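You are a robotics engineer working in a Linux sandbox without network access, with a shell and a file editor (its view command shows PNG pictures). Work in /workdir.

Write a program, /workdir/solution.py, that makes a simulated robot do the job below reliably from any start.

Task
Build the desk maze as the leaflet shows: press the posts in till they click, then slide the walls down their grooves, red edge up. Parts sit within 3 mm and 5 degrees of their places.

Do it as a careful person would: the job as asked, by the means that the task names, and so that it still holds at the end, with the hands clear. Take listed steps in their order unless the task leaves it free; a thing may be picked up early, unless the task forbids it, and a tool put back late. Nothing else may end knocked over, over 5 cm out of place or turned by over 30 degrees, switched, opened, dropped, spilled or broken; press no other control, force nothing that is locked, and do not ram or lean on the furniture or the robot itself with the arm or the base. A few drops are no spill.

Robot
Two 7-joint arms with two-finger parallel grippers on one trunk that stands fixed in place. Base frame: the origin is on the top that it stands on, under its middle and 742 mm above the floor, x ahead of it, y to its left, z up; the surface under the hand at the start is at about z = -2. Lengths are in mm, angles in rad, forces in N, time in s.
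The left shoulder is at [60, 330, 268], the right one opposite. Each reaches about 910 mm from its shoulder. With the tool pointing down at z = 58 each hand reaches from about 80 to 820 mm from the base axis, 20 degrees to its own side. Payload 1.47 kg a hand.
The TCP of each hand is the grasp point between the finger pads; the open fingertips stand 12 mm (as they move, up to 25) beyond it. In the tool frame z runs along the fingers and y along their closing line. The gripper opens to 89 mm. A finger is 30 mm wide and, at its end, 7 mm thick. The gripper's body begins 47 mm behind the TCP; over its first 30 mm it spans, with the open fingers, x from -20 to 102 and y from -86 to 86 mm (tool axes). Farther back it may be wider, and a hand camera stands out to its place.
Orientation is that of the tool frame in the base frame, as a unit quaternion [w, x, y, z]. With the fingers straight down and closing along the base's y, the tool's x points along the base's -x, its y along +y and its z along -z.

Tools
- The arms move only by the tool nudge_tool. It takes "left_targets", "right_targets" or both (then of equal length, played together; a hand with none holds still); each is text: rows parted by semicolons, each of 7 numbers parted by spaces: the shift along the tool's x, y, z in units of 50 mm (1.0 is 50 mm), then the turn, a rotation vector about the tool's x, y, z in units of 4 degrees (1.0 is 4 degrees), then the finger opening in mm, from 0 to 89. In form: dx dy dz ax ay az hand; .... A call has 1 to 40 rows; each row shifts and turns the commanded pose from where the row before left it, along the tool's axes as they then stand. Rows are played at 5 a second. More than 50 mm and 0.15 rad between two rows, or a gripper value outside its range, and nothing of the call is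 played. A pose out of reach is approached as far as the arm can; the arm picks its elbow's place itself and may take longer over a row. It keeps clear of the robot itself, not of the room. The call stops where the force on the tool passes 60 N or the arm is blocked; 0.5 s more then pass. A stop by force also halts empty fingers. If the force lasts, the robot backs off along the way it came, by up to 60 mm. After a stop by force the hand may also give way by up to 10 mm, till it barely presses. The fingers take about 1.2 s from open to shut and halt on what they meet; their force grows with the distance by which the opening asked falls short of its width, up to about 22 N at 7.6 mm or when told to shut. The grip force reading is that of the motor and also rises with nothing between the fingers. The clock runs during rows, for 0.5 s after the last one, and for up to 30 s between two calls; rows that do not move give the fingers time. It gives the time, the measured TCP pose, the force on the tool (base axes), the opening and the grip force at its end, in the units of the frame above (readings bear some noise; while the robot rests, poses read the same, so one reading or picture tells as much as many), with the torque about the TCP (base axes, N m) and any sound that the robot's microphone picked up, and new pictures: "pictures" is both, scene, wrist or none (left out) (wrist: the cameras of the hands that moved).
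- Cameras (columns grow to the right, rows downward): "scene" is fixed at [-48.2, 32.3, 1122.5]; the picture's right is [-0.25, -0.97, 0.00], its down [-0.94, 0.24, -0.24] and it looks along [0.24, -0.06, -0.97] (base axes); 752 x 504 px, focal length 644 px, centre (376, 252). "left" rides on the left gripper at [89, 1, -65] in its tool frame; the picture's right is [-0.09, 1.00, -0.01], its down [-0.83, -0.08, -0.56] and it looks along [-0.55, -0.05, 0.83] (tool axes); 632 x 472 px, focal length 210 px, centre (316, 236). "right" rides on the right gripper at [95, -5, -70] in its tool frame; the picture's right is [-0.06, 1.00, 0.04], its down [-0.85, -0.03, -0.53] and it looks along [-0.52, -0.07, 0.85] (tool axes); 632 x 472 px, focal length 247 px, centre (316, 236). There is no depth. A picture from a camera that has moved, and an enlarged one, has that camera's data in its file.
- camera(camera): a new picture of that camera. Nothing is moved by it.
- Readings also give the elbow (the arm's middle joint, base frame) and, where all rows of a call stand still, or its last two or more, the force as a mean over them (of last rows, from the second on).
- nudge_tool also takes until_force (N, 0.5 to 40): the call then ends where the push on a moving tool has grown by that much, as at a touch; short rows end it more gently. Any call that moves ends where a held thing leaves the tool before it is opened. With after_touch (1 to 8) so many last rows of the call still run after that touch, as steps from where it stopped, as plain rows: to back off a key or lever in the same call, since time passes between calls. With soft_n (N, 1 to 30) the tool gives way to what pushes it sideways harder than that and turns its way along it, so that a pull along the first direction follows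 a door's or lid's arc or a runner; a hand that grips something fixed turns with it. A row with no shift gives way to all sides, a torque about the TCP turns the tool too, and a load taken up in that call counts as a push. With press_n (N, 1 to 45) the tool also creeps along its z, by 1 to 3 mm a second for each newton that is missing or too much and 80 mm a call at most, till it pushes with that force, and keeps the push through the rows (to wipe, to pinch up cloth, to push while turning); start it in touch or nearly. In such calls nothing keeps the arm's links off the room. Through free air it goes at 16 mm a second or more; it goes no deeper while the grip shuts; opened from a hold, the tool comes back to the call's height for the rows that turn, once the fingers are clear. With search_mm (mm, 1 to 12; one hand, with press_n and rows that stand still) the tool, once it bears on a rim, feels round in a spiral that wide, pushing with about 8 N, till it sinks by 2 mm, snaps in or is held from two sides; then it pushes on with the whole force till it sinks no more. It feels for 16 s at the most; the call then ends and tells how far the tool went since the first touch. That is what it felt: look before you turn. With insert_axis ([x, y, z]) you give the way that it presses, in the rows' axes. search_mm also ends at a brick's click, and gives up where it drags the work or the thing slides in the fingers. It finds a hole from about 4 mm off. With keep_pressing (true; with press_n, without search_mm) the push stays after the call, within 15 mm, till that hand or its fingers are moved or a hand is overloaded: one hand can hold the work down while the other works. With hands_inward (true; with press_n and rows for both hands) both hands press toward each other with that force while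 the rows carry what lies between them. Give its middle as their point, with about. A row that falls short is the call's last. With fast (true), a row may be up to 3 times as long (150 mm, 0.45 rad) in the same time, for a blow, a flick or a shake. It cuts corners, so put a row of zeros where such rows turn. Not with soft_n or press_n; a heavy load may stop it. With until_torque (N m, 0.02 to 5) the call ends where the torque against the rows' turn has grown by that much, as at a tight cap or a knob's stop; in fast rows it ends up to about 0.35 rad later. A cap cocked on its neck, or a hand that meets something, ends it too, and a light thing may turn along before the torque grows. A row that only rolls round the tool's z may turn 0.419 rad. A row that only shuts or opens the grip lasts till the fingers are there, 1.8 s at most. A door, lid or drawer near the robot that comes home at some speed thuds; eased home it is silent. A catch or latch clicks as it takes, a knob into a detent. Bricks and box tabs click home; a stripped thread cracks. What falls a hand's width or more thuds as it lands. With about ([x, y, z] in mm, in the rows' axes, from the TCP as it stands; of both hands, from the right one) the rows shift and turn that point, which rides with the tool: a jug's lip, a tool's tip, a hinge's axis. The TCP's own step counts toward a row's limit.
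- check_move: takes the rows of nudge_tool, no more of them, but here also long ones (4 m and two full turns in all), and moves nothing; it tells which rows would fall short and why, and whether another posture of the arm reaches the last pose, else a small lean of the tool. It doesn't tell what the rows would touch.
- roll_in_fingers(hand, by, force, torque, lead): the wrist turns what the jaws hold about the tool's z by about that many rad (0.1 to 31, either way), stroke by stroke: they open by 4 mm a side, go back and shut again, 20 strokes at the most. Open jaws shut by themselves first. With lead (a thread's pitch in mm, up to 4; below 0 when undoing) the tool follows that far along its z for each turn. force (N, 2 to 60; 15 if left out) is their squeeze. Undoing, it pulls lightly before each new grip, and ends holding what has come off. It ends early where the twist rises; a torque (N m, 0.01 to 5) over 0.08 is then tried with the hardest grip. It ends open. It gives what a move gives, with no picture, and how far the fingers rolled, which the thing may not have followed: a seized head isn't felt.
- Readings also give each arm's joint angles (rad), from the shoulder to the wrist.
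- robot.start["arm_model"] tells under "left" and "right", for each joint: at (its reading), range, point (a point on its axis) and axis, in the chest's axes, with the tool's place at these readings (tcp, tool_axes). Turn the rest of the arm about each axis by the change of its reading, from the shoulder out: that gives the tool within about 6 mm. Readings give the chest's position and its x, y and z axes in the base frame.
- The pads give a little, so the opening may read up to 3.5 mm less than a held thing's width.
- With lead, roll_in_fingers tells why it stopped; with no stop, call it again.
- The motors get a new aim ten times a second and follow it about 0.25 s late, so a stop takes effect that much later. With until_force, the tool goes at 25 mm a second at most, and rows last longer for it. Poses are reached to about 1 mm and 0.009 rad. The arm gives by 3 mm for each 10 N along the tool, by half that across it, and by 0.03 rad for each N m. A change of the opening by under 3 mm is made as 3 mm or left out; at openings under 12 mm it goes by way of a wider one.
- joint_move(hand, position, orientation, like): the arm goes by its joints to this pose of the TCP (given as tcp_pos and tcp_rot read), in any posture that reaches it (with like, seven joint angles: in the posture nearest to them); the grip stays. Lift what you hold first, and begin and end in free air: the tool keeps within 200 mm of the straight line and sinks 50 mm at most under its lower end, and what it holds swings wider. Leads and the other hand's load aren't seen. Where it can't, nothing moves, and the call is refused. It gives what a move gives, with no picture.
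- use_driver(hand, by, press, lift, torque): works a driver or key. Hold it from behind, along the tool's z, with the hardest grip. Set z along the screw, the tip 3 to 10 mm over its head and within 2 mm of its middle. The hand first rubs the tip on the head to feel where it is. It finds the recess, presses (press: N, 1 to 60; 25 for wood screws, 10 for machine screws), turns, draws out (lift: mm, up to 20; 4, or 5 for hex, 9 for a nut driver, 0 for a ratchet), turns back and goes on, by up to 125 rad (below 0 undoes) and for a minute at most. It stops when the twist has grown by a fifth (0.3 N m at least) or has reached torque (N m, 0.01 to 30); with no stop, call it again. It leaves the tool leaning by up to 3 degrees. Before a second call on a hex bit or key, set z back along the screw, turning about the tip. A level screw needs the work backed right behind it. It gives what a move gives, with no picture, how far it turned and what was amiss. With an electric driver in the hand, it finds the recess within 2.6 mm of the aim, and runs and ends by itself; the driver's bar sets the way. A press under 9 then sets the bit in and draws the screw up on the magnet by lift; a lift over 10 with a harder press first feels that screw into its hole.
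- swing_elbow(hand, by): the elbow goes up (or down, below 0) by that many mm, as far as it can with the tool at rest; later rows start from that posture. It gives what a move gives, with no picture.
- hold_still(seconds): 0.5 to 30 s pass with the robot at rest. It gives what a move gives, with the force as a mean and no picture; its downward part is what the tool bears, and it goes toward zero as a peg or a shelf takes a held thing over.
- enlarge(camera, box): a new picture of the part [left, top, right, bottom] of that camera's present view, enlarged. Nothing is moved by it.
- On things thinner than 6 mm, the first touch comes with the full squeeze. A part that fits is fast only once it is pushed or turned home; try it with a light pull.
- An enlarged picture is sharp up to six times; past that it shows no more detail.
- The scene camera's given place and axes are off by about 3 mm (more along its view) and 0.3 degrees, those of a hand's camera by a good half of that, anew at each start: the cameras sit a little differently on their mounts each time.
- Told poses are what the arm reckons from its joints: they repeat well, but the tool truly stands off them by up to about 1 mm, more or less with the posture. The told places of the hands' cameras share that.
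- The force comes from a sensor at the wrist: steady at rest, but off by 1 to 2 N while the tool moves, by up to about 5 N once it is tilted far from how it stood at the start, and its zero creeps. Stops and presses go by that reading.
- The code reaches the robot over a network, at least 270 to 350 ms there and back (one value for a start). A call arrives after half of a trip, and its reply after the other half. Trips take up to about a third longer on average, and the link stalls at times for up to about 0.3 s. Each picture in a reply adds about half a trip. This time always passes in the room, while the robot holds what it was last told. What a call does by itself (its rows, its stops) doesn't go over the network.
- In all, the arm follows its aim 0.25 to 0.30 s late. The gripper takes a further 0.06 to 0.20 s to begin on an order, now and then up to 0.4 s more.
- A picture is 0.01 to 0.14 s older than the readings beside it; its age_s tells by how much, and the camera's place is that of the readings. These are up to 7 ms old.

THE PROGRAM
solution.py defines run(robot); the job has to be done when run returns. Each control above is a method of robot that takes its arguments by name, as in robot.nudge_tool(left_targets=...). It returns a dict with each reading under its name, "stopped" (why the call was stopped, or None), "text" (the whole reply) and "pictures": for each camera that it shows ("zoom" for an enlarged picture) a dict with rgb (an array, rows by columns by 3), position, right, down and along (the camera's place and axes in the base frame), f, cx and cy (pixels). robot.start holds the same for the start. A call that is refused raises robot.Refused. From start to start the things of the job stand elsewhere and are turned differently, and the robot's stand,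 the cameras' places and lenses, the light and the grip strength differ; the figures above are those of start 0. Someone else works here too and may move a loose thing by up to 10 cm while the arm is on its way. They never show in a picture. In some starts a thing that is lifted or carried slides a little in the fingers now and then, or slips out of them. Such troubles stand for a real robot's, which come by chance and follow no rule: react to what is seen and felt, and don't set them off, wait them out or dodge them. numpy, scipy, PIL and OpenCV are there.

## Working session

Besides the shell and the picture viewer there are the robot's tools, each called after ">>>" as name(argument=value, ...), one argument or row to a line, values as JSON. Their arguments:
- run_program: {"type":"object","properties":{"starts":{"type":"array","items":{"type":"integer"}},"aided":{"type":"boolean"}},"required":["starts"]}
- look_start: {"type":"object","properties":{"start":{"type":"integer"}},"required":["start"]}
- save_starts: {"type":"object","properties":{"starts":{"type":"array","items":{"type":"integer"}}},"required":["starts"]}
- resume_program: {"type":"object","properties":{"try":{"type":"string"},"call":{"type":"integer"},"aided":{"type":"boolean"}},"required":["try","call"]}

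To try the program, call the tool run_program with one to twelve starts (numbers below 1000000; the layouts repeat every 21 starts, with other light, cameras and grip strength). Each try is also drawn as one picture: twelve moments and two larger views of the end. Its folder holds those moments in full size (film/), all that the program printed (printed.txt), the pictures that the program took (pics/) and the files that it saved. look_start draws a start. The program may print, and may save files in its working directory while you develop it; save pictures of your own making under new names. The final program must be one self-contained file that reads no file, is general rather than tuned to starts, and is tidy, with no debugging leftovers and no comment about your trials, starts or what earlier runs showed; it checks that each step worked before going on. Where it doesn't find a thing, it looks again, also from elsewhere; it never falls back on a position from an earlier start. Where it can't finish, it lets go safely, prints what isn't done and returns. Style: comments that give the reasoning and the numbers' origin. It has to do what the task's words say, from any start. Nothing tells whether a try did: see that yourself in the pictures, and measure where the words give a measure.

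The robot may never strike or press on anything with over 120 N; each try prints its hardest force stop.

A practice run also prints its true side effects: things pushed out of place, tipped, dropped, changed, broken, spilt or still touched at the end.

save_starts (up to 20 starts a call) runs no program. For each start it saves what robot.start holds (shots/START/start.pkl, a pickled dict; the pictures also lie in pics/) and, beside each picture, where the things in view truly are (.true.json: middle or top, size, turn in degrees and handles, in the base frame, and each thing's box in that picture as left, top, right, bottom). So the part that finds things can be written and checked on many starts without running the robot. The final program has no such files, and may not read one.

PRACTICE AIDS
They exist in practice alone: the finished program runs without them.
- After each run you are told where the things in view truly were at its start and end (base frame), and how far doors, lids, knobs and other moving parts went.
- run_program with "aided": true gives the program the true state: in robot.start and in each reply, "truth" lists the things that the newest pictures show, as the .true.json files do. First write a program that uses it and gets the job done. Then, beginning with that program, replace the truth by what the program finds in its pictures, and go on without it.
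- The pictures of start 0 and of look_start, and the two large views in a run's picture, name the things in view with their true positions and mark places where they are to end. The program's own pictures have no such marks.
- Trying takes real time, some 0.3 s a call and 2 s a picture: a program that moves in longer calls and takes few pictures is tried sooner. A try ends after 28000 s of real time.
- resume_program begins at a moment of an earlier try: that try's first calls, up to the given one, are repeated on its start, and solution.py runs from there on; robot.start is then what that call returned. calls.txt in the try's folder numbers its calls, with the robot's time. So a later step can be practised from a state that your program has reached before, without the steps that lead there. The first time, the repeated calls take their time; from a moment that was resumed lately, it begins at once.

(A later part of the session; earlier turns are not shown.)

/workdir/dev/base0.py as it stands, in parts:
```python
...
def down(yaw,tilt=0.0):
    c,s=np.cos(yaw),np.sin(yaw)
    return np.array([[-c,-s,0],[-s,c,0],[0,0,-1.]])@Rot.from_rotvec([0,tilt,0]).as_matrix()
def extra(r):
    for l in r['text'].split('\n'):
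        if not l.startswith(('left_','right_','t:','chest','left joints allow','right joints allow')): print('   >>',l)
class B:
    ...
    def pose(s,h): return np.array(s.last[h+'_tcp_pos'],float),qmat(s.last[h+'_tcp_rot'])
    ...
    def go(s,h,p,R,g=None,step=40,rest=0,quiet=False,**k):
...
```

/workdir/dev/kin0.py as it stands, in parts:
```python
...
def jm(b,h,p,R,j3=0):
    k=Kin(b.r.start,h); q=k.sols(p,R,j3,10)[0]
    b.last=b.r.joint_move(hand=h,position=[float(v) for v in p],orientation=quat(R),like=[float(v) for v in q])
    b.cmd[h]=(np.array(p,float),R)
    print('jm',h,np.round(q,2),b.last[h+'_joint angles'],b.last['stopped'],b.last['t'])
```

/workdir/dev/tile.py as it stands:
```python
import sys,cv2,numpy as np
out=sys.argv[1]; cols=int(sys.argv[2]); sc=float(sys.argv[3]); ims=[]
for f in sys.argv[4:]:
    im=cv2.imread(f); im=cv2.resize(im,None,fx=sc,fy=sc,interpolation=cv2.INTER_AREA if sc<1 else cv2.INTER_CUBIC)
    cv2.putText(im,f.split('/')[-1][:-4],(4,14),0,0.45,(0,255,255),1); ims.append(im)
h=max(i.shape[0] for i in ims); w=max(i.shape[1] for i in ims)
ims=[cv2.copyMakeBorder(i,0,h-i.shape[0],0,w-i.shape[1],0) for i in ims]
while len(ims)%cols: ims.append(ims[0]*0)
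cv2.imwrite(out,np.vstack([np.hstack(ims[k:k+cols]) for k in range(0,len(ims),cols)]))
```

```bash
cd /workdir; d=$(ls -d runs/* | tail -1); cat $d/printed.txt | sed 's/ q \[[^]]*\]//' | cut -c1-260 | head -70; python3 dev/tile.py view/a.png 3 1 $(ls $d/pics/*zoom*.png)
```

```text
jm right [ 0.67 -0.22  0.    2.52 -0.    0.85  0.67] [0.714, -0.225, -0.044, 2.52, -0.012, 0.846, 0.679] None 4.7
jm left [-0.13 -0.57  0.    2.63  1.01  1.42  1.1 ] [-0.11, -0.572, -0.016, 2.625, 0.998, 1.408, 1.101] None 9.9
jm right [ 0.67 -0.22  0.    2.52 -0.    0.85  2.24] [0.585, -0.229, 0.084, 2.524, 0.028, 0.841, 2.22] None 13.8
fingers right 36 36.4 0.1 [0.3, 0.2, 0.1] None 16.5
jm left [ 0.2  -0.17  0.    2.42 -0.    0.89 -0.07] [0.166, -0.171, 0.03, 2.421, 0.007, 0.888, -0.072] None 20.0
jm right [ 0.93  0.23  0.    2.11 -0.    0.81  2.5 ] [0.908, 0.225, 0.021, 2.11, -0.007, 0.805, 2.503] None 22.5
go right [356.  66.  79.] err [ 0.7 -0.5  0.7] [ 0.0014 -0.0014  0.    ] F [0.2, 0.1, -0.1] w 36.4 None t 24.4
jm right [ 0.93  0.23  0.    2.11 -0.    0.81 -0.64] [0.901, 0.227, 0.03, 2.107, -0.009, 0.806, -0.635] None 30.1
go right [356.  66.  79.] err [ 0.2  0.5 -0.1] [ 0.0028  0.     -0.0028] F [0.5, -0.2, 0.3] w 36.4 None t 31.2
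socket [354.30147286  64.07994897   8.91212937]
go left [446.5 253.1  54. ] err [ 0.05 -0.04  0.3 ] [0.001  0.0079 0.0012] F [-0.4, -0.1, 0.2] w 35.6 None t 33.7
   >> stopped in row 14 (left hand): the force on the tool changed by as much as was asked; the commanded pose now lies on the row's line, as far along as the tool got
go left [446.5 253.1  14. ] err [ 0.15 -0.34  4.2 ] [0.0005 0.004  0.0012] F [0.0, -0.5, 0.5] w 35.6 stopped in row 14 (left hand): the force on the tool changed by as much as was asked; the commanded pose now lies on the row's line, as far along as the tool g
touch z 18.2
jm left [ 0.2   0.    0.    2.51 -0.    0.63 -0.07] [0.159, 0.002, 0.037, 2.51, 0.0, 0.628, -0.063] None 38.8
go left [446.5 253.1  28.2] err [-0.55 -0.04 -0.2 ] [0.     0.     0.0012] F [0.1, -0.1, 0.1] w 35.6 None t 40.3
go left [446.5 253.1  20.2] err [-0.35 -0.24  0.3 ] [-0.0003 -0.002   0.0012] F [-0.1, -0.1, -0.1] w 35.6 None t 41.6
fingers left 0 12.4 27.7 [0.2, -0.1, 1.5] None 44.1
   TRUE {'name': 'short wall', 'centre': [402.0, 273.0, 13.0], 'size': [94.0, 13.0, 38.0], 'yaw': 101.0, 'tilt': 0, 'foot_top_z': [-6.0, 32.0]}
   TRUE {'name': 'grooved post', 'centre': [458.0, 250.0, 0.0], 'size': [13.0, 13.0, 47.0], 'yaw': 81.0, 'tilt': 90, 'foot_top_z': [-6.0, 6.0]}
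go left [446.5 253.1 164. ] err [-0.25  0.56  0.2 ] [0.     0.     0.0012] F [-0.2, 0.2, -0.2] w 12.4 None t 46.0
[[-4.32978028e-17 -1.00000000e+00 -4.32978028e-17]
 [-7.07106781e-01  6.12323400e-17 -7.07106781e-01]
 [ 7.07106781e-01  0.00000000e+00 -7.07106781e-01]] [[-4.32978028e-17 -1.00000000e+00  4.32978028e-17]
 [-7.07106781e-01  6.12323400e-17  7.07106781e-01]
 [-7.07106781e-01  0.00000000e+00 -7.07106781e-01]]
jm right [ 0.55 -0.44  0.    2.73  1.12  0.73  1.29] [0.569, -0.447, -0.012, 2.733, 1.117, 0.721, 1.297] None 50.3
jm left [ 0.61 -0.25  0.    2.73  1.38  0.63 -2.12] [0.607, -0.246, 0.005, 2.726, 1.374, 0.632, -2.114] None 53.7
go right [330.  -28.3 178.3] err [-0.1   0.08  0.42] [-0.0018 -0.0032  0.0002] F [0.0, 0.2, 0.2] w 36.4 None t 54.8
   TRUE {'name': 'grooved post', 'centre': [330.0, 16.0, 134.0], 'size': [13.0, 13.0, 47.0], 'yaw': 90.0, 'tilt': 45, 'foot_top_z': [113.0, 155.0]}
every row is in reach
go right [330.   -6.4 156.4] err [-0.3   0.06  0.14] [-0.0018 -0.0032  0.0002] F [0.2, 0.4, 0.0] w 36.4 None t 57.6
fingers right 0 12.8 27.5 [1.1, 0.3, -0.1] None 60.8
fingers left 36 35.6 0.0 [0.6, 0.0, 0.2] None 62.8
go left [330.   81.3 181.8] err [-0.8   0.38 -0.32] [0.0018 0.0032 0.0002] F [0.1, 0.0, 0.0] w 35.6 None t 64.4
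jm left [-0.   -0.65  0.    2.55 -0.    1.24  1.57] [-0.023, -0.651, 0.017, 2.548, 0.014, 1.243, 1.553] None 70.5
jm right [ 0.93  0.18  0.    2.09 -0.    0.87  2.5 ] [0.93, 0.182, -0.002, 2.087, 0.003, 0.874, 2.494] None 73.2
go right [354.3  64.1  70.9] err [0.1  0.42 0.29] [0.0014 0.0042 0.0028] F [-0.2, 0.4, 0.2] w 12.8 None t 74.5
   TRUE {'name': 'grooved post', 'centre': [354.0, 64.0, 39.0], 'size': [13.0, 13.0, 47.0], 'yaw': 90.0, 'tilt': 1, 'foot_top_z': [16.0, 63.0]}
   >> stopped in row 6 (right hand): the force on the tool changed by as much as was asked; the commanded pose now lies on the row's line, as far along as the tool got
go right [354.3  64.1  43.9] err [2.000e-01 2.000e-02 2.019e+01] [0.     0.0057 0.0028] F [0.2, 0.0, 0.3] w 12.8 stopped in row 6 (right hand): the force on the tool changed by as much as was asked; the commanded pose now lies on the row's line, as far along a
   TRUE {'name': 'grooved post', 'centre': [354.0, 63.0, 32.0], 'size': [13.0, 13.0, 47.0], 'yaw': 90.0, 'tilt': 1, 'foot_top_z': [8.0, 55.0]}
   >> the right tool went since the first touch: [-0.6, -0.4, -6.6]
   >> heard: snap
   >> stopped in row 11 (right hand): it sank and bears again, or is held from two sides; the commanded pose is now the measured one
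go right [354.5  64.1  64.1] err [-0.5  0.1 -6.7] [ 0.     -0.0028  0.0141] F [-1.0, -0.3, 1.4] w 12.8 stopped in row 11 (right hand): it sank and bears again, or is held from two sides; the commanded pose is now the measured one t 82.6
   TRUE {'name': 'grooved post', 'centre': [354.0, 63.0, 26.0], 'size': [13.0, 13.0, 47.0], 'yaw': 91.0, 'tilt': 0, 'foot_top_z': [2.0, 49.0]}
dict_keys(['stopped', 'text', 't', 'left_tcp_pos', 'left_tcp_rot', 'left_ft_force', 'left_mean force', 'left_torque', 'left_grip_width', 'left_grip_force', 'left_joint angles', 'left_elbow', 'right_tcp_pos', 'right_tcp_rot', 'right_ft_force', 'right_mean force
fingers right 36 36.0 0.0 [0.0, 0.2, 0.0] None 85.3
go right [354.3  64.1  98.9] err [-0.1  -0.38  0.19] [ 0.0014 -0.0014  0.    ] F [-0.1, 0.0, -0.1] w 36.0 None t 86.6
   TRUE {'name': 'grooved post', 'centre': [354.0, 63.0, 26.0], 'size': [13.0, 13.0, 47.0], 'yaw': 91.0, 'tilt': 0, 'foot_top_z': [2.0, 49.0]}
fingers right 0 0.0 22.0 [0.0, 0.1, -0.1] None 88.8
   >> stopped in row 16 (right hand): the force on the tool changed by as much as was asked; the commanded pose now lies on the row's line, as far along as the tool got
go right [354.3  64.1  48.9] err [ 0.2   0.52 25.09] [ 0.0014 -0.0014  0.    ] F [-1.0, -1.1, 3.1] w 0.0 stopped in row 16 (right hand): the force on the tool changed by as much as was asked; the commanded pose now lies on the row's line, as far along as the t
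   TRUE {'name': 'grooved post', 'centre': [354.0, 63.0, 26.0], 'size': [13.0, 13.0, 47.0], 'yaw': 91.0, 'tilt': 0, 'foot_top_z': [2.0, 49.0]}
go right [354.3  64.1  98.9] err [-0.6  -0.98 -0.51] [ 0.0014 -0.0014  0.    ] F [0.0, 0.0, -0.1] w 0.0 None t 94.2
   TRUE {'name': 'grooved post', 'centre': [354.0, 63.0, 26.0], 'size': [13.0, 13.0, 47.0], 'yaw': 91.0, 'tilt': 0, 'foot_top_z': [2.0, 49.0]}
```

View /workdir/view/a.png

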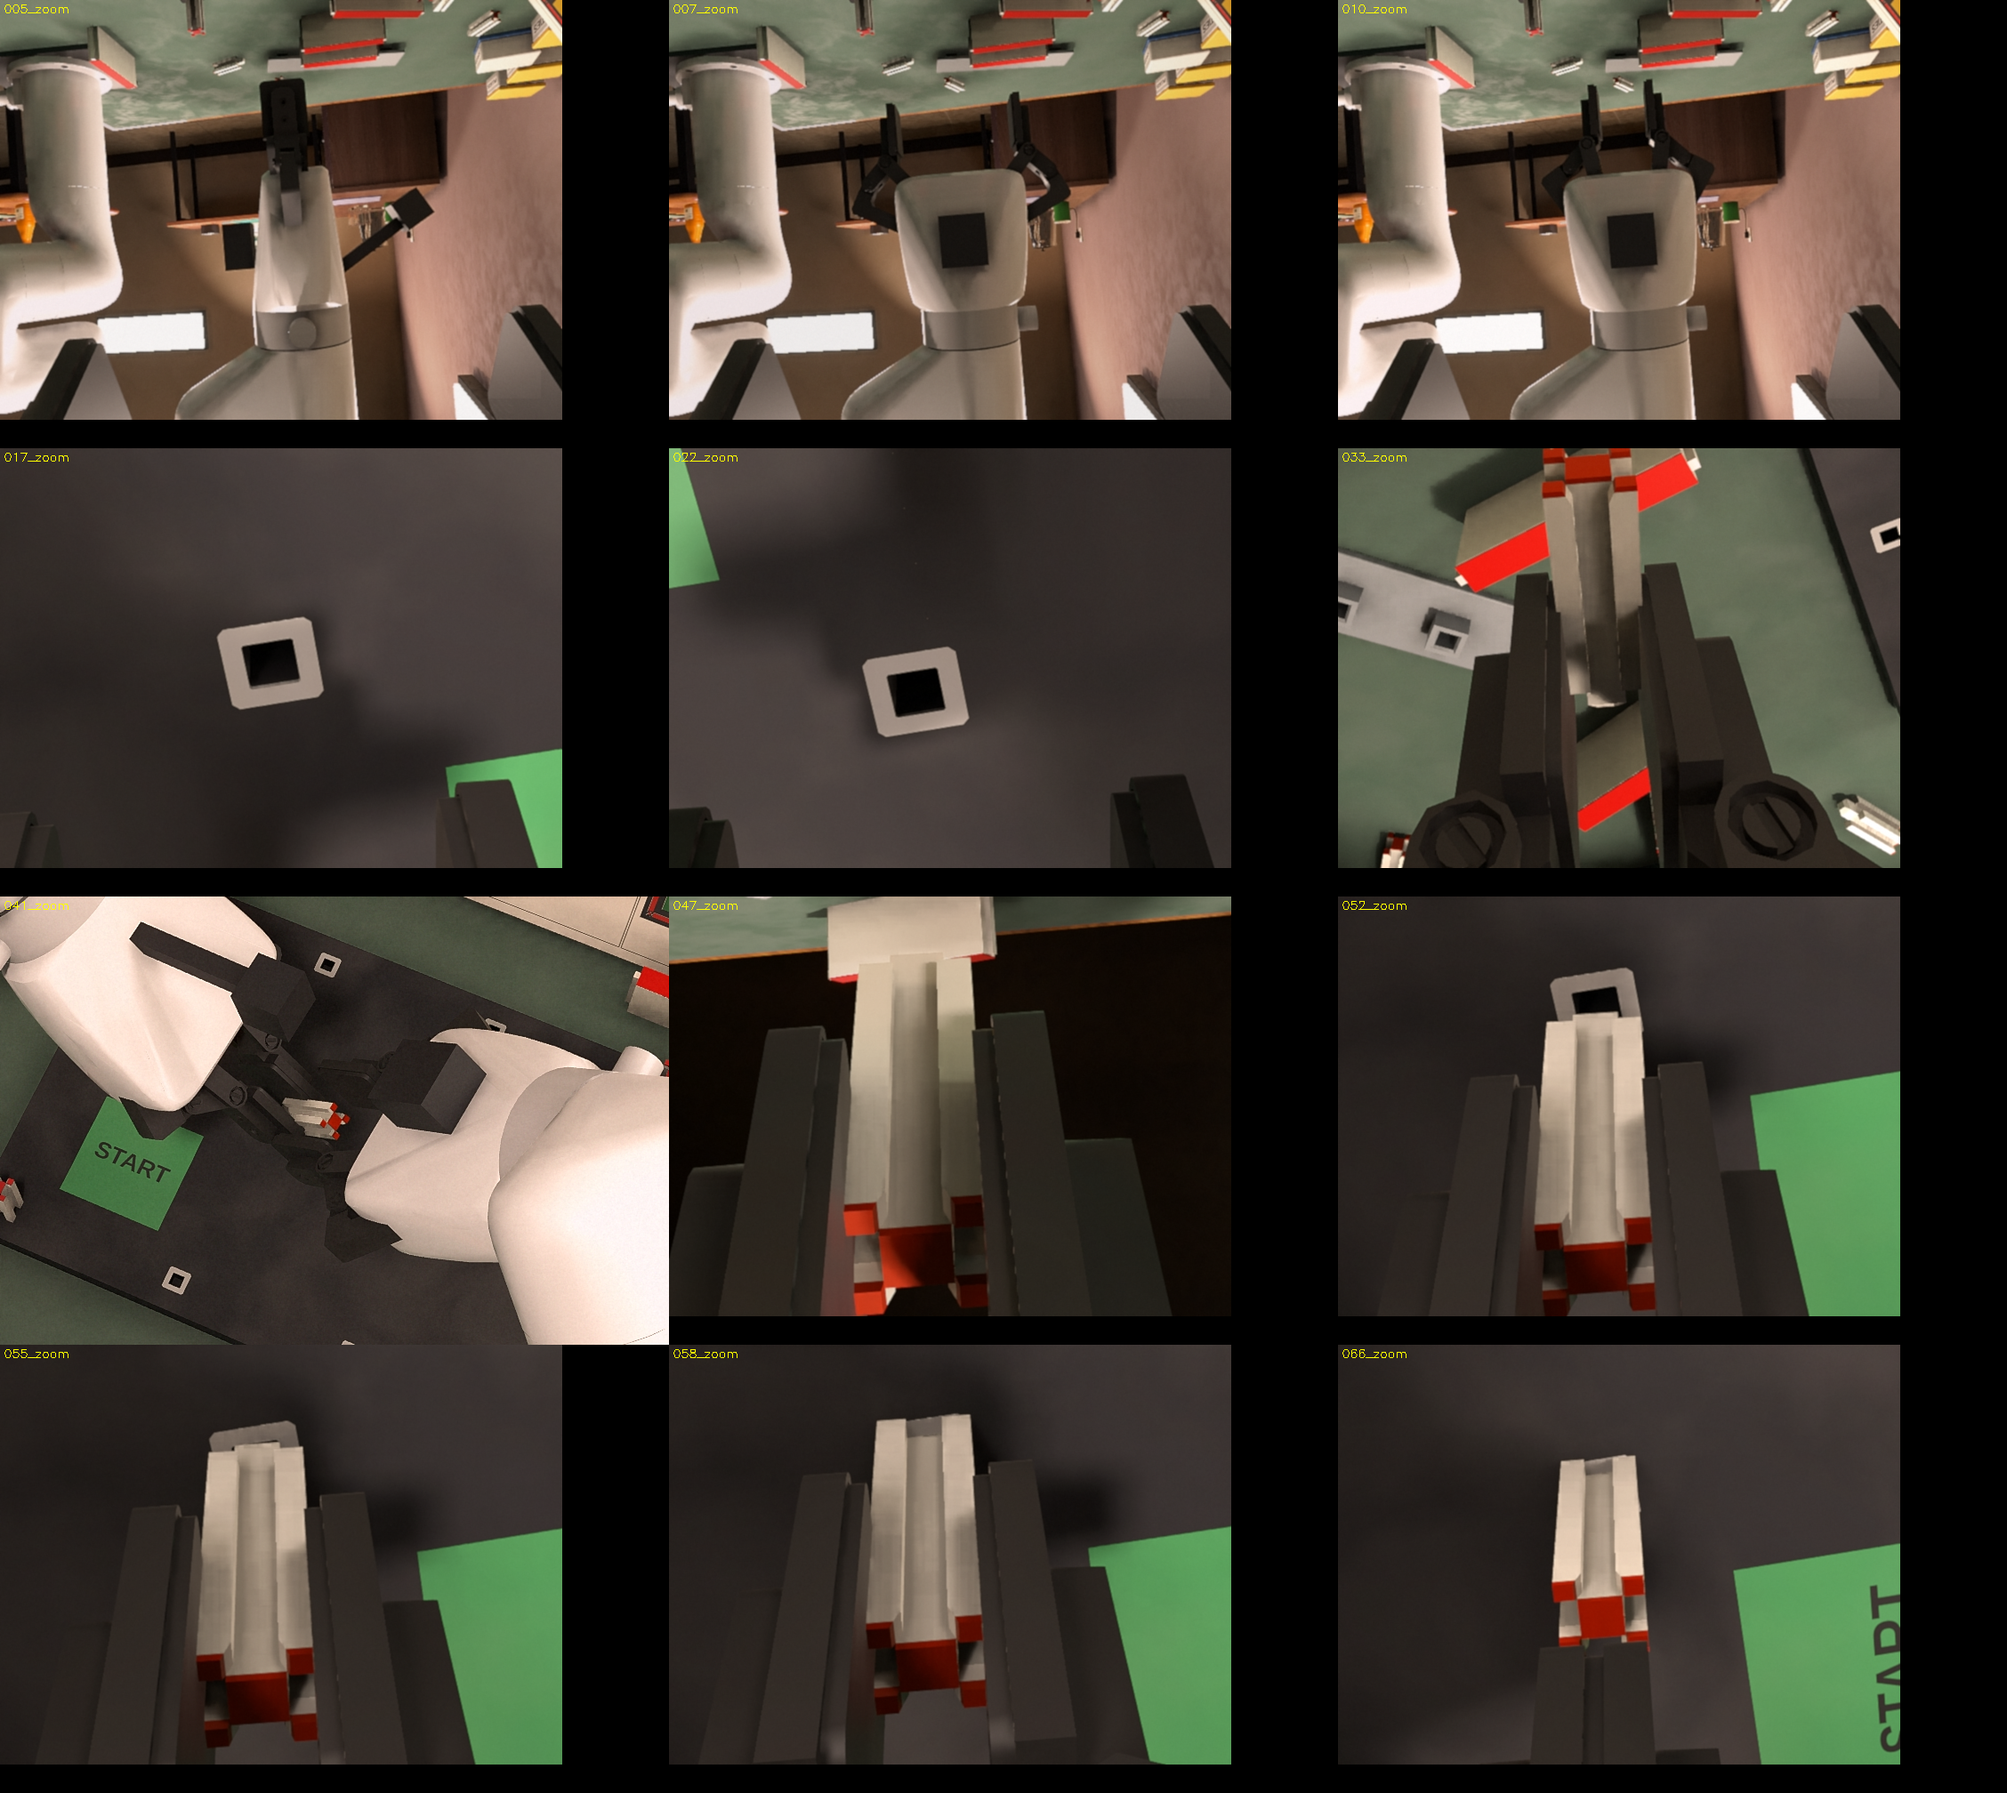

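```bash
cd /workdir; cat > dev/e4.py <<'E'
import json
def run(robot):
    b=B(robot); D=np.radians; T={}; log={}
    def pic(h,name,box=None):
        r=robot.camera(camera=h) if box is None else robot.enlarge(camera=h,box=box)
        for t in r.get('truth',[]): T[(t['name'],*t['centre'])]={k:v for k,v in t.items() if k!='box'}
        p=dict(r['pictures'][h if box is None else 'zoom']); 
        if h!='scene': p['tcp']=b.pose(h)
        log[h+'_'+name]=p
    for h,sg in(('left',1),('right',-1)):
        jm(b,h,[300,sg*430,300],down(-sg*np.pi/2)); pic(h,'v2')
    for h,sg in(('left',1),('right',-1)):
        b.go(h,[300,sg*200,300],down(-sg*np.pi/2),quiet=True); pic(h,'v1')
        jm(b,h,[340,0,170],down(np.pi)); pic(h,'c180')
        b.go(h,[330,0,55],down(np.pi),g=30,quiet=True); b.go(h,[330,0,20],down(np.pi),step=2,until_force=3,quiet=True); log[h+'_touch']=(b.pose(h)[0],b.last[h+'_ft_force'])
        b.go(h,[340,0,170],down(np.pi),g=89,quiet=True)
        jm(b,h,[380,0,170],down(0)); pic(h,'c0')
        b.go(h,[380,0,280],down(0),quiet=True); pic(h,'p1')
        if h=='right':
            b.go(h,[420,0,280],down(0,-0.6),quiet=True); pic(h,'leaf'); pic(h,'leafz',[158,40,474,276])
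        else: jm(b,h,[300,sg*430,300],down(-sg*np.pi/2))
    log['truth']=list(T.values())
    pickle.dump(log,open('log.pkl','wb'))
E
cat dev/base0.py dev/kin0.py dev/e4.py | sed "s/print('   >>',l)/pass/; s/^    print('jm'.*//" > solution.py
```

```text
(no output)
```

>>> run_program(
  starts=[21,22,23,24,25,26,27,28,29,30,31],
  aided=true,
)

```text
start 21: the program ran to its end; ended at 57 s after 30 calls; force stops 0; side effects: none; picture: runs/009_start21/film.png
truly, at the start (base frame, mm): short wall middle [401.0, 175.0, 16.0], turned -1.0 degrees; short wall middle [120.0, -32.0, 16.0], turned 46.0 degrees; short wall middle [533.0, 434.0, 16.0], turned 20.0 degrees; short wall middle [211.0, -300.0, 16.0], turned -18.0 degrees; short wall middle [422.0, 217.0, 16.0], turned 5.0 degrees; short wall middle [74.0, -150.0, 16.0], turned -98.0 degrees; short wall middle [550.0, 283.0, 16.0], turned -73.0 degrees; short wall middle [429.0, -271.0, 16.0], turned -122.0 degrees; short wall middle [409.0, 438.0, 16.0], turned 78.0 degrees; short wall middle [374.0, -456.0, 16.0], turned 165.0 degrees; short wall middle [402.0, 297.0, 16.0], turned 14.0 degrees; short wall middle [467.0, -287.0, 16.0], turned 76.0 degrees; grooved post middle [178.0, 147.0, 4.0], turned 173.0 degrees; grooved post middle [277.0, 262.0, 4.0], turned 139.0 degrees; grooved post middle [193.0, 271.0, 4.0], turned 45.0 degrees; grooved post middle [171.0, 324.0, 4.0], turned -22.0 degrees
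truly, at the end (base frame, mm): short wall middle [401.0, 175.0, 16.0], turned -1.0 degrees; short wall middle [120.0, -32.0, 16.0], turned 46.0 degrees; short wall middle [533.0, 434.0, 16.0], turned 20.0 degrees; short wall middle [211.0, -300.0, 16.0], turned -18.0 degrees; short wall middle [422.0, 217.0, 16.0], turned 5.0 degrees; short wall middle [74.0, -150.0, 16.0], turned -98.0 degrees; short wall middle [550.0, 283.0, 16.0], turned -73.0 degrees; short wall middle [429.0, -271.0, 16.0], turned -122.0 degrees; short wall middle [409.0, 438.0, 16.0], turned 78.0 degrees; short wall middle [374.0, -456.0, 16.0], turned 165.0 degrees; short wall middle [402.0, 297.0, 16.0], turned 14.0 degrees; short wall middle [467.0, -287.0, 16.0], turned 76.0 degrees; grooved post middle [178.0, 147.0, 4.0], turned 173.0 degrees; grooved post middle [277.0, 262.0, 4.0], turned 139.0 degrees; grooved post middle [193.0, 271.0, 4.0], turned 45.0 degrees; grooved post middle [171.0, 324.0, 4.0], turned -22.0 degrees

start 22: the program ran to its end; ended at 58 s after 30 calls; force stops 0; side effects: none; picture: runs/009_start22/film.png
truly, at the start (base frame, mm): short wall middle [123.0, 42.0, 12.0], turned -128.0 degrees; short wall middle [215.0, -253.0, 12.0], turned -108.0 degrees; short wall middle [210.0, 258.0, 12.0], turned 1.0 degrees; short wall middle [165.0, -66.0, 12.0], turned -94.0 degrees; short wall middle [223.0, 499.0, 12.0], turned -54.0 degrees; short wall middle [417.0, -490.0, 12.0], turned 136.0 degrees; short wall middle [582.0, 263.0, 12.0], turned -5.0 degrees; short wall middle [416.0, -282.0, 12.0], turned -100.0 degrees; short wall middle [413.0, 269.0, 12.0], turned -151.0 degrees; short wall middle [499.0, -298.0, 12.0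], turned -167.0 degrees; short wall middle [183.0, 194.0, 12.0], turned -156.0 degrees; short wall middle [107.0, -234.0, 12.0], turned 0.0 degrees; grooved post middle [376.0, 183.0, 1.0], turned -177.0 degrees; grooved post middle [539.0, 400.0, 1.0], turned 161.0 degrees; grooved post middle [357.0, 438.0, 1.0], turned 93.0 degrees; grooved post middle [330.0, 307.0, 1.0], turned -90.0 degrees
truly, at the end (base frame, mm): short wall middle [123.0, 42.0, 12.0], turned -128.0 degrees; short wall middle [215.0, -253.0, 12.0], turned -108.0 degrees; short wall middle [210.0, 258.0, 12.0], turned 1.0 degrees; short wall middle [165.0, -66.0, 12.0], turned -94.0 degrees; short wall middle [223.0, 499.0, 12.0], turned -54.0 degrees; short wall middle [417.0, -490.0, 12.0], turned 136.0 degrees; short wall middle [582.0, 263.0, 12.0], turned -5.0 degrees; short wall middle [416.0, -282.0, 12.0], turned -100.0 degrees; short wall middle [413.0, 269.0, 12.0], turned -151.0 degrees; short wall middle [499.0, -298.0, 12.0], turned -167.0 degrees; short wall middle [183.0, 194.0, 12.0], turned -156.0 degrees; short wall middle [107.0, -234.0, 12.0], turned 0.0 degrees; grooved post middle [376.0, 183.0, 1.0], turned -177.0 degrees; grooved post middle [539.0, 400.0, 1.0], turned 161.0 degrees; grooved post middle [357.0, 438.0, 1.0], turned 93.0 degrees; grooved post middle [330.0, 307.0, 1.0], turned -90.0 degrees

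start 23: the program ran to its end; ended at 58 s after 30 calls; force stops 0; side effects: none; picture: runs/009_start23/film.png
truly, at the start (base frame, mm): short wall middle [429.0, 532.0, 12.0], turned 76.0 degrees; short wall middle [158.0, 103.0, 12.0], turned -100.0 degrees; short wall middle [134.0, 253.0, 12.0], turned -91.0 degrees; short wall middle [187.0, -38.0, 12.0], turned 57.0 degrees; short wall middle [333.0, 326.0, 12.0], turned -31.0 degrees; short wall middle [341.0, -209.0, 12.0], turned 45.0 degrees; short wall middle [434.0, 340.0, 12.0], turned 103.0 degrees; short wall middle [396.0, -423.0, 12.0], turned 22.0 degrees; short wall middle [180.0, 449.0, 12.0], turned -53.0 degrees; short wall middle [84.0, -119.0, 12.0], turned -6.0 degrees; short wall middle [522.0, 384.0, 12.0], turned 82.0 degrees; short wall middle [418.0, -197.0, 12.0], turned -99.0 degrees; grooved post middle [217.0, 278.0, 0.0], turned -135.0 degrees; grooved post middle [385.0, 369.0, 0.0], turned -111.0 degrees; grooved post middle [124.0, 120.0, 0.0], turned 80.0 degrees; grooved post middle [498.0, 298.0, 0.0], turned -103.0 degrees
truly, at the end (base frame, mm): short wall middle [429.0, 532.0, 12.0], turned 76.0 degrees; short wall middle [158.0, 103.0, 12.0], turned -100.0 degrees; short wall middle [134.0, 253.0, 12.0], turned -91.0 degrees; short wall middle [187.0, -38.0, 12.0], turned 57.0 degrees; short wall middle [333.0, 326.0, 12.0], turned -31.0 degrees; short wall middle [341.0, -209.0, 12.0], turned 45.0 degrees; short wall middle [434.0, 340.0, 12.0], turned 103.0 degrees; short wall middle [396.0, -423.0, 12.0], turned 22.0 degrees; short wall middle [180.0, 449.0, 12.0], turned -53.0 degrees; short wall middle [84.0, -119.0, 12.0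], turned -6.0 degrees; short wall middle [522.0, 384.0, 12.0], turned 82.0 degrees; short wall middle [418.0, -197.0, 12.0], turned -99.0 degrees; grooved post middle [217.0, 278.0, 0.0], turned -135.0 degrees; grooved post middle [385.0, 369.0, 0.0], turned -111.0 degrees; grooved post middle [124.0, 120.0, 0.0], turned 80.0 degrees; grooved post middle [498.0, 298.0, 0.0], turned -103.0 degrees

start 24: the program ran to its end; ended at 60 s after 30 calls; force stops 0; side effects: none; picture: runs/009_start24/film.png
truly, at the start (base frame, mm): short wall middle [230.0, 395.0, 12.0], turned 28.0 degrees; short wall middle [160.0, -80.0, 12.0], turned 156.0 degrees; short wall middle [201.0, 238.0, 12.0], turned -118.0 degrees; short wall middle [177.0, 36.0, 12.0], turned -105.0 degrees; short wall middle [596.0, 299.0, 12.0], turned 128.0 degrees; short wall middle [306.0, -180.0, 12.0], turned 93.0 degrees; short wall middle [281.0, 463.0, 12.0], turned 139.0 degrees; short wall middle [181.0, -219.0, 12.0], turned 114.0 degrees; short wall middle [462.0, 251.0, 12.0], turned -108.0 degrees; short wall middle [359.0, -422.0, 12.0], turned 173.0 degrees; short wall middle [279.0, 248.0, 12.0], turned 60.0 degrees; short wall middle [561.0, -236.0, 12.0], turned 31.0 degrees; grooved post middle [632.0, 461.0, 1.0], turned 104.0 degrees; grooved post middle [536.0, 368.0, 1.0], turned -109.0 degrees; grooved post middle [463.0, 484.0, 1.0], turned -62.0 degrees; grooved post middle [397.0, 287.0, 1.0], turned -165.0 degrees
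truly, at the end (base frame, mm): short wall middle [230.0, 395.0, 12.0], turned 28.0 degrees; short wall middle [160.0, -80.0, 12.0], turned 156.0 degrees; short wall middle [201.0, 238.0, 12.0], turned -118.0 degrees; short wall middle [177.0, 36.0, 12.0], turned -105.0 degrees; short wall middle [596.0, 299.0, 12.0], turned 128.0 degrees; short wall middle [306.0, -180.0, 12.0], turned 93.0 degrees; short wall middle [281.0, 463.0, 12.0], turned 139.0 degrees; short wall middle [181.0, -219.0, 12.0], turned 114.0 degrees; short wall middle [462.0, 251.0, 12.0], turned -108.0 degrees; short wall middle [359.0, -422.0, 12.0], turned 173.0 degrees; short wall middle [279.0, 248.0, 12.0], turned 60.0 degrees; short wall middle [561.0, -236.0, 12.0], turned 31.0 degrees; grooved post middle [632.0, 461.0, 1.0], turned 104.0 degrees; grooved post middle [536.0, 368.0, 1.0], turned -109.0 degrees; grooved post middle [463.0, 484.0, 1.0], turned -62.0 degrees; grooved post middle [397.0, 287.0, 1.0], turned -165.0 degrees

start 25: the program ran to its end; ended at 58 s after 30 calls; force stops 0; side effects: none; picture: runs/009_start25/film.png
truly, at the start (base frame, mm): short wall middle [573.0, 297.0, 19.0], turned -49.0 degrees; short wall middle [63.0, -115.0, 19.0], turned 61.0 degrees; short wall middle [554.0, 433.0, 19.0], turned 112.0 degrees; short wall middle [408.0, -296.0, 19.0], turned -8.0 degrees; short wall middle [454.0, 201.0, 19.0], turned 9.0 degrees; short wall middle [114.0, -257.0, 19.0], turned 168.0 degrees; short wall middle [358.0, 196.0, 19.0], turned -49.0 degrees; short wall middle [236.0, -321.0, 19.0], turned 155.0 degrees; short wall middle [226.0, 398.0, 19.0], turned 134.0 degrees; short wall middle [472.0, -20.0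, 19.0], turned -95.0 degrees; short wall middle [71.0, 165.0, 19.0], turned -10.0 degrees; short wall middle [345.0, -527.0, 19.0], turned 128.0 degrees; grooved post middle [449.0, 244.0, 6.0], turned 25.0 degrees; grooved post middle [81.0, 55.0, 6.0], turned -47.0 degrees; grooved post middle [116.0, 236.0, 6.0], turned 91.0 degrees; grooved post middle [240.0, 269.0, 6.0], turned 45.0 degrees
truly, at the end (base frame, mm): short wall middle [573.0, 297.0, 19.0], turned -49.0 degrees; short wall middle [63.0, -115.0, 19.0], turned 61.0 degrees; short wall middle [554.0, 433.0, 19.0], turned 112.0 degrees; short wall middle [408.0, -296.0, 19.0], turned -8.0 degrees; short wall middle [454.0, 201.0, 19.0], turned 9.0 degrees; short wall middle [114.0, -257.0, 19.0], turned 168.0 degrees; short wall middle [358.0, 196.0, 19.0], turned -49.0 degrees; short wall middle [236.0, -321.0, 19.0], turned 155.0 degrees; short wall middle [226.0, 398.0, 19.0], turned 134.0 degrees; short wall middle [472.0, -20.0, 19.0], turned -95.0 degrees; short wall middle [71.0, 165.0, 19.0], turned -10.0 degrees; short wall middle [345.0, -527.0, 19.0], turned 128.0 degrees; grooved post middle [449.0, 244.0, 6.0], turned 25.0 degrees; grooved post middle [81.0, 55.0, 6.0], turned -47.0 degrees; grooved post middle [240.0, 269.0, 6.0], turned 45.0 degrees; grooved post middle [429.0, -390.0, 6.0], turned -108.0 degrees

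start 26: the program ran to its end; ended at 53 s after 30 calls; force stops 0; side effects: none; picture: runs/009_start26/film.png
truly, at the start (base frame, mm): short wall middle [372.0, 261.0, 11.0], turned -60.0 degrees; short wall middle [293.0, -239.0, 11.0], turned -53.0 degrees; short wall middle [450.0, 261.0, 11.0], turned -6.0 degrees; short wall middle [138.0, 39.0, 11.0], turned 35.0 degrees; short wall middle [59.0, 162.0, 11.0], turned -173.0 degrees; short wall middle [95.0, -96.0, 11.0], turned 164.0 degrees; short wall middle [583.0, 217.0, 11.0], turned 145.0 degrees; short wall middle [461.0, -340.0, 11.0], turned -136.0 degrees; short wall middle [429.0, 412.0, 11.0], turned 177.0 degrees; short wall middle [289.0, -508.0, 11.0], turned -25.0 degrees; short wall middle [234.0, 240.0, 11.0], turned -26.0 degrees; short wall middle [405.0, -245.0, 11.0], turned -47.0 degrees; grooved post middle [497.0, 181.0, 0.0], turned 41.0 degrees; grooved post middle [449.0, 211.0, 0.0], turned 101.0 degrees; grooved post middle [504.0, 121.0, 0.0], turned -63.0 degrees; grooved post middle [568.0, 348.0, 0.0], turned -64.0 degrees
truly, at the end (base frame, mm): short wall middle [372.0, 261.0, 11.0], turned -60.0 degrees; short wall middle [293.0, -239.0, 11.0], turned -53.0 degrees; short wall middle [450.0, 261.0, 11.0], turned -6.0 degrees; short wall middle [138.0, 39.0, 11.0], turned 35.0 degrees; short wall middle [59.0, 162.0, 11.0], turned -173.0 degrees; short wall middle [95.0, -96.0, 11.0], turned 164.0 degrees; short wall middle [583.0, 217.0, 11.0], turned 145.0 degrees; short wall middle [461.0, -340.0, 11.0], turned -136.0 degrees; short wall middle [429.0, 412.0, 11.0], turned 177.0 degrees; short wall middle [234.0, 240.0, 11.0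], turned -26.0 degrees; short wall middle [405.0, -245.0, 11.0], turned -47.0 degrees; grooved post middle [497.0, 181.0, 0.0], turned 41.0 degrees; grooved post middle [449.0, 211.0, 0.0], turned 101.0 degrees; grooved post middle [504.0, 121.0, 0.0], turned -63.0 degrees; grooved post middle [568.0, 348.0, 0.0], turned -64.0 degrees; grooved post middle [6.0, -213.0, 0.0], turned 75.0 degrees

start 27: the program ran to its end; ended at 55 s after 30 calls; force stops 0; side effects: none; picture: runs/009_start27/film.png
truly, at the start (base frame, mm): short wall middle [357.0, 285.0, 16.0], turned 124.0 degrees; short wall middle [458.0, -342.0, 16.0], turned 67.0 degrees; short wall middle [133.0, -175.0, 16.0], turned 136.0 degrees; short wall middle [84.0, 120.0, 16.0], turned -89.0 degrees; short wall middle [154.0, -237.0, 16.0], turned -13.0 degrees; short wall middle [405.0, 499.0, 16.0], turned 106.0 degrees; short wall middle [264.0, -428.0, 16.0], turned -127.0 degrees; short wall middle [468.0, 289.0, 16.0], turned 82.0 degrees; short wall middle [453.0, -193.0, 16.0], turned -74.0 degrees; short wall middle [574.0, 351.0, 16.0], turned 179.0 degrees; short wall middle [532.0, -220.0, 16.0], turned 26.0 degrees; grooved post middle [136.0, 255.0, 4.0], turned -109.0 degrees; grooved post middle [329.0, 483.0, 4.0], turned -39.0 degrees; grooved post middle [239.0, 303.0, 4.0], turned 44.0 degrees; grooved post middle [608.0, 423.0, 4.0], turned 152.0 degrees; grooved post middle [491.0, -88.0, 4.0], turned -157.0 degrees
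truly, at the end (base frame, mm): short wall middle [357.0, 285.0, 16.0], turned 124.0 degrees; short wall middle [458.0, -342.0, 16.0], turned 67.0 degrees; short wall middle [258.0, 441.0, 16.0], turned 91.0 degrees; short wall middle [133.0, -175.0, 16.0], turned 136.0 degrees; short wall middle [84.0, 120.0, 16.0], turned -89.0 degrees; short wall middle [154.0, -237.0, 16.0], turned -13.0 degrees; short wall middle [405.0, 499.0, 16.0], turned 106.0 degrees; short wall middle [264.0, -428.0, 16.0], turned -127.0 degrees; short wall middle [468.0, 289.0, 16.0], turned 82.0 degrees; short wall middle [453.0, -193.0, 16.0], turned -74.0 degrees; short wall middle [574.0, 351.0, 16.0], turned 179.0 degrees; short wall middle [532.0, -220.0, 16.0], turned 26.0 degrees; grooved post middle [136.0, 255.0, 4.0], turned -109.0 degrees; grooved post middle [329.0, 483.0, 4.0], turned -39.0 degrees; grooved post middle [239.0, 303.0, 4.0], turned 44.0 degrees; grooved post middle [608.0, 423.0, 4.0], turned 152.0 degrees

start 28: the program ran to its end; ended at 55 s after 30 calls; force stops 0; side effects: none; picture: runs/009_start28/film.png
truly, at the start (base frame, mm): short wall middle [214.0, 360.0, 14.0], turned -174.0 degrees; short wall middle [189.0, -221.0, 14.0], turned 169.0 degrees; short wall middle [128.0, 200.0, 14.0], turned 151.0 degrees; short wall middle [599.0, -257.0, 14.0], turned -175.0 degrees; short wall middle [185.0, -30.0, 14.0], turned 97.0 degrees; short wall middle [314.0, -128.0, 14.0], turned -58.0 degrees; short wall middle [196.0, 569.0, 14.0], turned 108.0 degrees; short wall middle [556.0, -124.0, 14.0], turned -23.0 degrees; short wall middle [139.0, 457.0, 14.0], turned 153.0 degrees; short wall middle [137.0, -118.0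, 14.0], turned -153.0 degrees; short wall middle [437.0, 415.0, 14.0], turned -64.0 degrees; short wall middle [319.0, -344.0, 14.0], turned 148.0 degrees; grooved post middle [168.0, 292.0, 2.0], turned 138.0 degrees; grooved post middle [429.0, 558.0, 2.0], turned -87.0 degrees; grooved post middle [473.0, 454.0, 2.0], turned 177.0 degrees; grooved post middle [203.0, 405.0, 2.0], turned -9.0 degrees
truly, at the end (base frame, mm): short wall middle [214.0, 360.0, 14.0], turned -174.0 degrees; short wall middle [189.0, -221.0, 14.0], turned 169.0 degrees; short wall middle [128.0, 200.0, 14.0], turned 151.0 degrees; short wall middle [599.0, -257.0, 14.0], turned -175.0 degrees; short wall middle [185.0, -30.0, 14.0], turned 97.0 degrees; short wall middle [314.0, -128.0, 14.0], turned -58.0 degrees; short wall middle [196.0, 569.0, 14.0], turned 108.0 degrees; short wall middle [556.0, -124.0, 14.0], turned -23.0 degrees; short wall middle [137.0, -118.0, 14.0], turned -153.0 degrees; short wall middle [437.0, 415.0, 14.0], turned -64.0 degrees; short wall middle [319.0, -344.0, 14.0], turned 148.0 degrees; grooved post middle [168.0, 292.0, 2.0], turned 138.0 degrees; grooved post middle [429.0, 558.0, 2.0], turned -87.0 degrees; grooved post middle [473.0, 454.0, 2.0], turned 177.0 degrees; grooved post middle [363.0, -99.0, 2.0], turned 112.0 degrees; grooved post middle [459.0, -206.0, 4.0], turned 135.0 degrees

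start 29: the program ran to its end; ended at 57 s after 30 calls; force stops 0; side effects: none; picture: runs/009_start29/film.png
truly, at the start (base frame, mm): short wall middle [205.0, 463.0, 10.0], turned 115.0 degrees; short wall middle [87.0, -209.0, 10.0], turned -158.0 degrees; short wall middle [488.0, 510.0, 10.0], turned -115.0 degrees; short wall middle [570.0, -203.0, 10.0], turned 41.0 degrees; short wall middle [192.0, 123.0, 10.0], turned -95.0 degrees; short wall middle [113.0, -89.0, 10.0], turned -5.0 degrees; short wall middle [386.0, 389.0, 10.0], turned -6.0 degrees; short wall middle [190.0, -296.0, 10.0], turned 127.0 degrees; short wall middle [321.0, 597.0, 10.0], turned 11.0 degrees; short wall middle [304.0, -123.0, 10.0], turned 83.0 degrees; short wall middle [550.0, 425.0, 10.0], turned -177.0 degrees; short wall middle [139.0, 100.0, 10.0], turned 92.0 degrees; grooved post middle [251.0, 296.0, -2.0], turned 127.0 degrees; grooved post middle [212.0, 369.0, -2.0], turned -121.0 degrees; grooved post middle [117.0, 185.0, -2.0], turned -128.0 degrees; grooved post middle [459.0, 303.0, -2.0], turned 150.0 degrees
truly, at the end (base frame, mm): short wall middle [205.0, 463.0, 10.0], turned 115.0 degrees; short wall middle [87.0, -209.0, 10.0], turned -158.0 degrees; short wall middle [488.0, 510.0, 10.0], turned -115.0 degrees; short wall middle [570.0, -203.0, 10.0], turned 41.0 degrees; short wall middle [192.0, 123.0, 10.0], turned -95.0 degrees; short wall middle [113.0, -89.0, 10.0], turned -5.0 degrees; short wall middle [386.0, 389.0, 10.0], turned -6.0 degrees; short wall middle [190.0, -296.0, 10.0], turned 127.0 degrees; short wall middle [321.0, 597.0, 10.0], turned 11.0 degrees; short wall middle [304.0, -123.0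, 10.0], turned 83.0 degrees; short wall middle [550.0, 425.0, 10.0], turned -177.0 degrees; short wall middle [139.0, 100.0, 10.0], turned 92.0 degrees; grooved post middle [251.0, 296.0, -2.0], turned 127.0 degrees; grooved post middle [212.0, 369.0, -2.0], turned -121.0 degrees; grooved post middle [117.0, 185.0, -2.0], turned -128.0 degrees; grooved post middle [459.0, 303.0, -2.0], turned 150.0 degrees

start 30: the program ran to its end; ended at 56 s after 30 calls; force stops 0; side effects: none; picture: runs/009_start30/film.png
truly, at the start (base frame, mm): short wall middle [264.0, 288.0, 13.0], turned -64.0 degrees; short wall middle [448.0, -185.0, 13.0], turned -11.0 degrees; short wall middle [168.0, 298.0, 13.0], turned -9.0 degrees; short wall middle [421.0, -295.0, 13.0], turned 3.0 degrees; short wall middle [529.0, 329.0, 13.0], turned -72.0 degrees; short wall middle [350.0, 492.0, 13.0], turned -153.0 degrees; short wall middle [402.0, 273.0, 13.0], turned 101.0 degrees; short wall middle [421.0, -250.0, 13.0], turned 6.0 degrees; short wall middle [466.0, 347.0, 13.0], turned -82.0 degrees; short wall middle [534.0, -129.0, 13.0], turned -84.0 degrees; grooved post middle [458.0, 250.0, 0.0], turned 149.0 degrees; grooved post middle [200.0, 451.0, 0.0], turned 131.0 degrees; grooved post middle [157.0, 390.0, 0.0], turned 178.0 degrees; grooved post middle [355.0, -443.0, 0.0], turned -80.0 degrees; grooved post middle [528.0, -227.0, 0.0], turned -119.0 degrees; grooved post middle [597.0, -301.0, 0.0], turned -131.0 degrees
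truly, at the end (base frame, mm): short wall middle [264.0, 288.0, 13.0], turned -64.0 degrees; short wall middle [448.0, -185.0, 13.0], turned -11.0 degrees; short wall middle [168.0, 298.0, 13.0], turned -9.0 degrees; short wall middle [421.0, -295.0, 13.0], turned 3.0 degrees; short wall middle [529.0, 329.0, 13.0], turned -72.0 degrees; short wall middle [152.0, -272.0, 13.0], turned 97.0 degrees; short wall middle [350.0, 492.0, 13.0], turned -153.0 degrees; short wall middle [402.0, 273.0, 13.0], turned 101.0 degrees; short wall middle [421.0, -250.0, 13.0], turned 6.0 degrees; short wall middle [466.0, 347.0, 13.0], turned -82.0 degrees; short wall middle [534.0, -129.0, 13.0], turned -84.0 degrees; grooved post middle [458.0, 250.0, 0.0], turned 149.0 degrees; grooved post middle [200.0, 451.0, 0.0], turned 131.0 degrees; grooved post middle [157.0, 390.0, 0.0], turned 178.0 degrees; grooved post middle [355.0, -443.0, 0.0], turned -80.0 degrees; grooved post middle [528.0, -227.0, 0.0], turned -119.0 degrees

start 31: the program ran to its end; ended at 58 s after 30 calls; force stops 0; side effects: none; picture: runs/009_start31/film.png
truly, at the start (base frame, mm): short wall middle [108.0, 182.0, 11.0], turned -177.0 degrees; short wall middle [41.0, -127.0, 11.0], turned -7.0 degrees; short wall middle [204.0, 275.0, 11.0], turned 38.0 degrees; short wall middle [423.0, -421.0, 11.0], turned -138.0 degrees; short wall middle [382.0, 434.0, 11.0], turned -92.0 degrees; short wall middle [237.0, -305.0, 11.0], turned -50.0 degrees; short wall middle [345.0, 246.0, 11.0], turned -151.0 degrees; short wall middle [191.0, -507.0, 11.0], turned -150.0 degrees; short wall middle [427.0, 145.0, 11.0], turned 151.0 degrees; short wall middle [353.0,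 -326.0, 11.0], turned 121.0 degrees; short wall middle [527.0, 240.0, 11.0], turned 157.0 degrees; short wall middle [351.0, -510.0, 11.0], turned -15.0 degrees; grooved post middle [285.0, 436.0, -1.0], turned 106.0 degrees; grooved post middle [546.0, 312.0, -1.0], turned -4.0 degrees; grooved post middle [485.0, 424.0, -1.0], turned 67.0 degrees; grooved post middle [530.0, 184.0, -1.0], turned -158.0 degrees
truly, at the end (base frame, mm): short wall middle [108.0, 182.0, 11.0], turned -177.0 degrees; short wall middle [41.0, -127.0, 11.0], turned -7.0 degrees; short wall middle [204.0, 275.0, 11.0], turned 38.0 degrees; short wall middle [423.0, -421.0, 11.0], turned -138.0 degrees; short wall middle [382.0, 434.0, 11.0], turned -92.0 degrees; short wall middle [237.0, -305.0, 11.0], turned -50.0 degrees; short wall middle [345.0, 246.0, 11.0], turned -151.0 degrees; short wall middle [427.0, 145.0, 11.0], turned 151.0 degrees; short wall middle [353.0, -326.0, 11.0], turned 121.0 degrees; short wall middle [527.0, 240.0, 11.0], turned 157.0 degrees; short wall middle [351.0, -510.0, 11.0], turned -15.0 degrees; grooved post middle [285.0, 436.0, -1.0], turned 106.0 degrees; grooved post middle [546.0, 312.0, -1.0], turned -4.0 degrees; grooved post middle [485.0, 424.0, -1.0], turned 67.0 degrees; grooved post middle [530.0, 184.0, -1.0], turned -158.0 degrees; grooved post middle [256.0, -230.0, -1.0], turned 152.0 degrees
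```

```bash
cd /workdir; ls runs/*/log.pkl
```

```text
runs/009_start21/log.pkl
runs/009_start22/log.pkl
runs/009_start23/log.pkl
runs/009_start24/log.pkl
runs/009_start25/log.pkl
runs/009_start26/log.pkl
runs/009_start27/log.pkl
runs/009_start28/log.pkl
runs/009_start29/log.pkl
runs/009_start30/log.pkl
runs/009_start31/log.pkl
```

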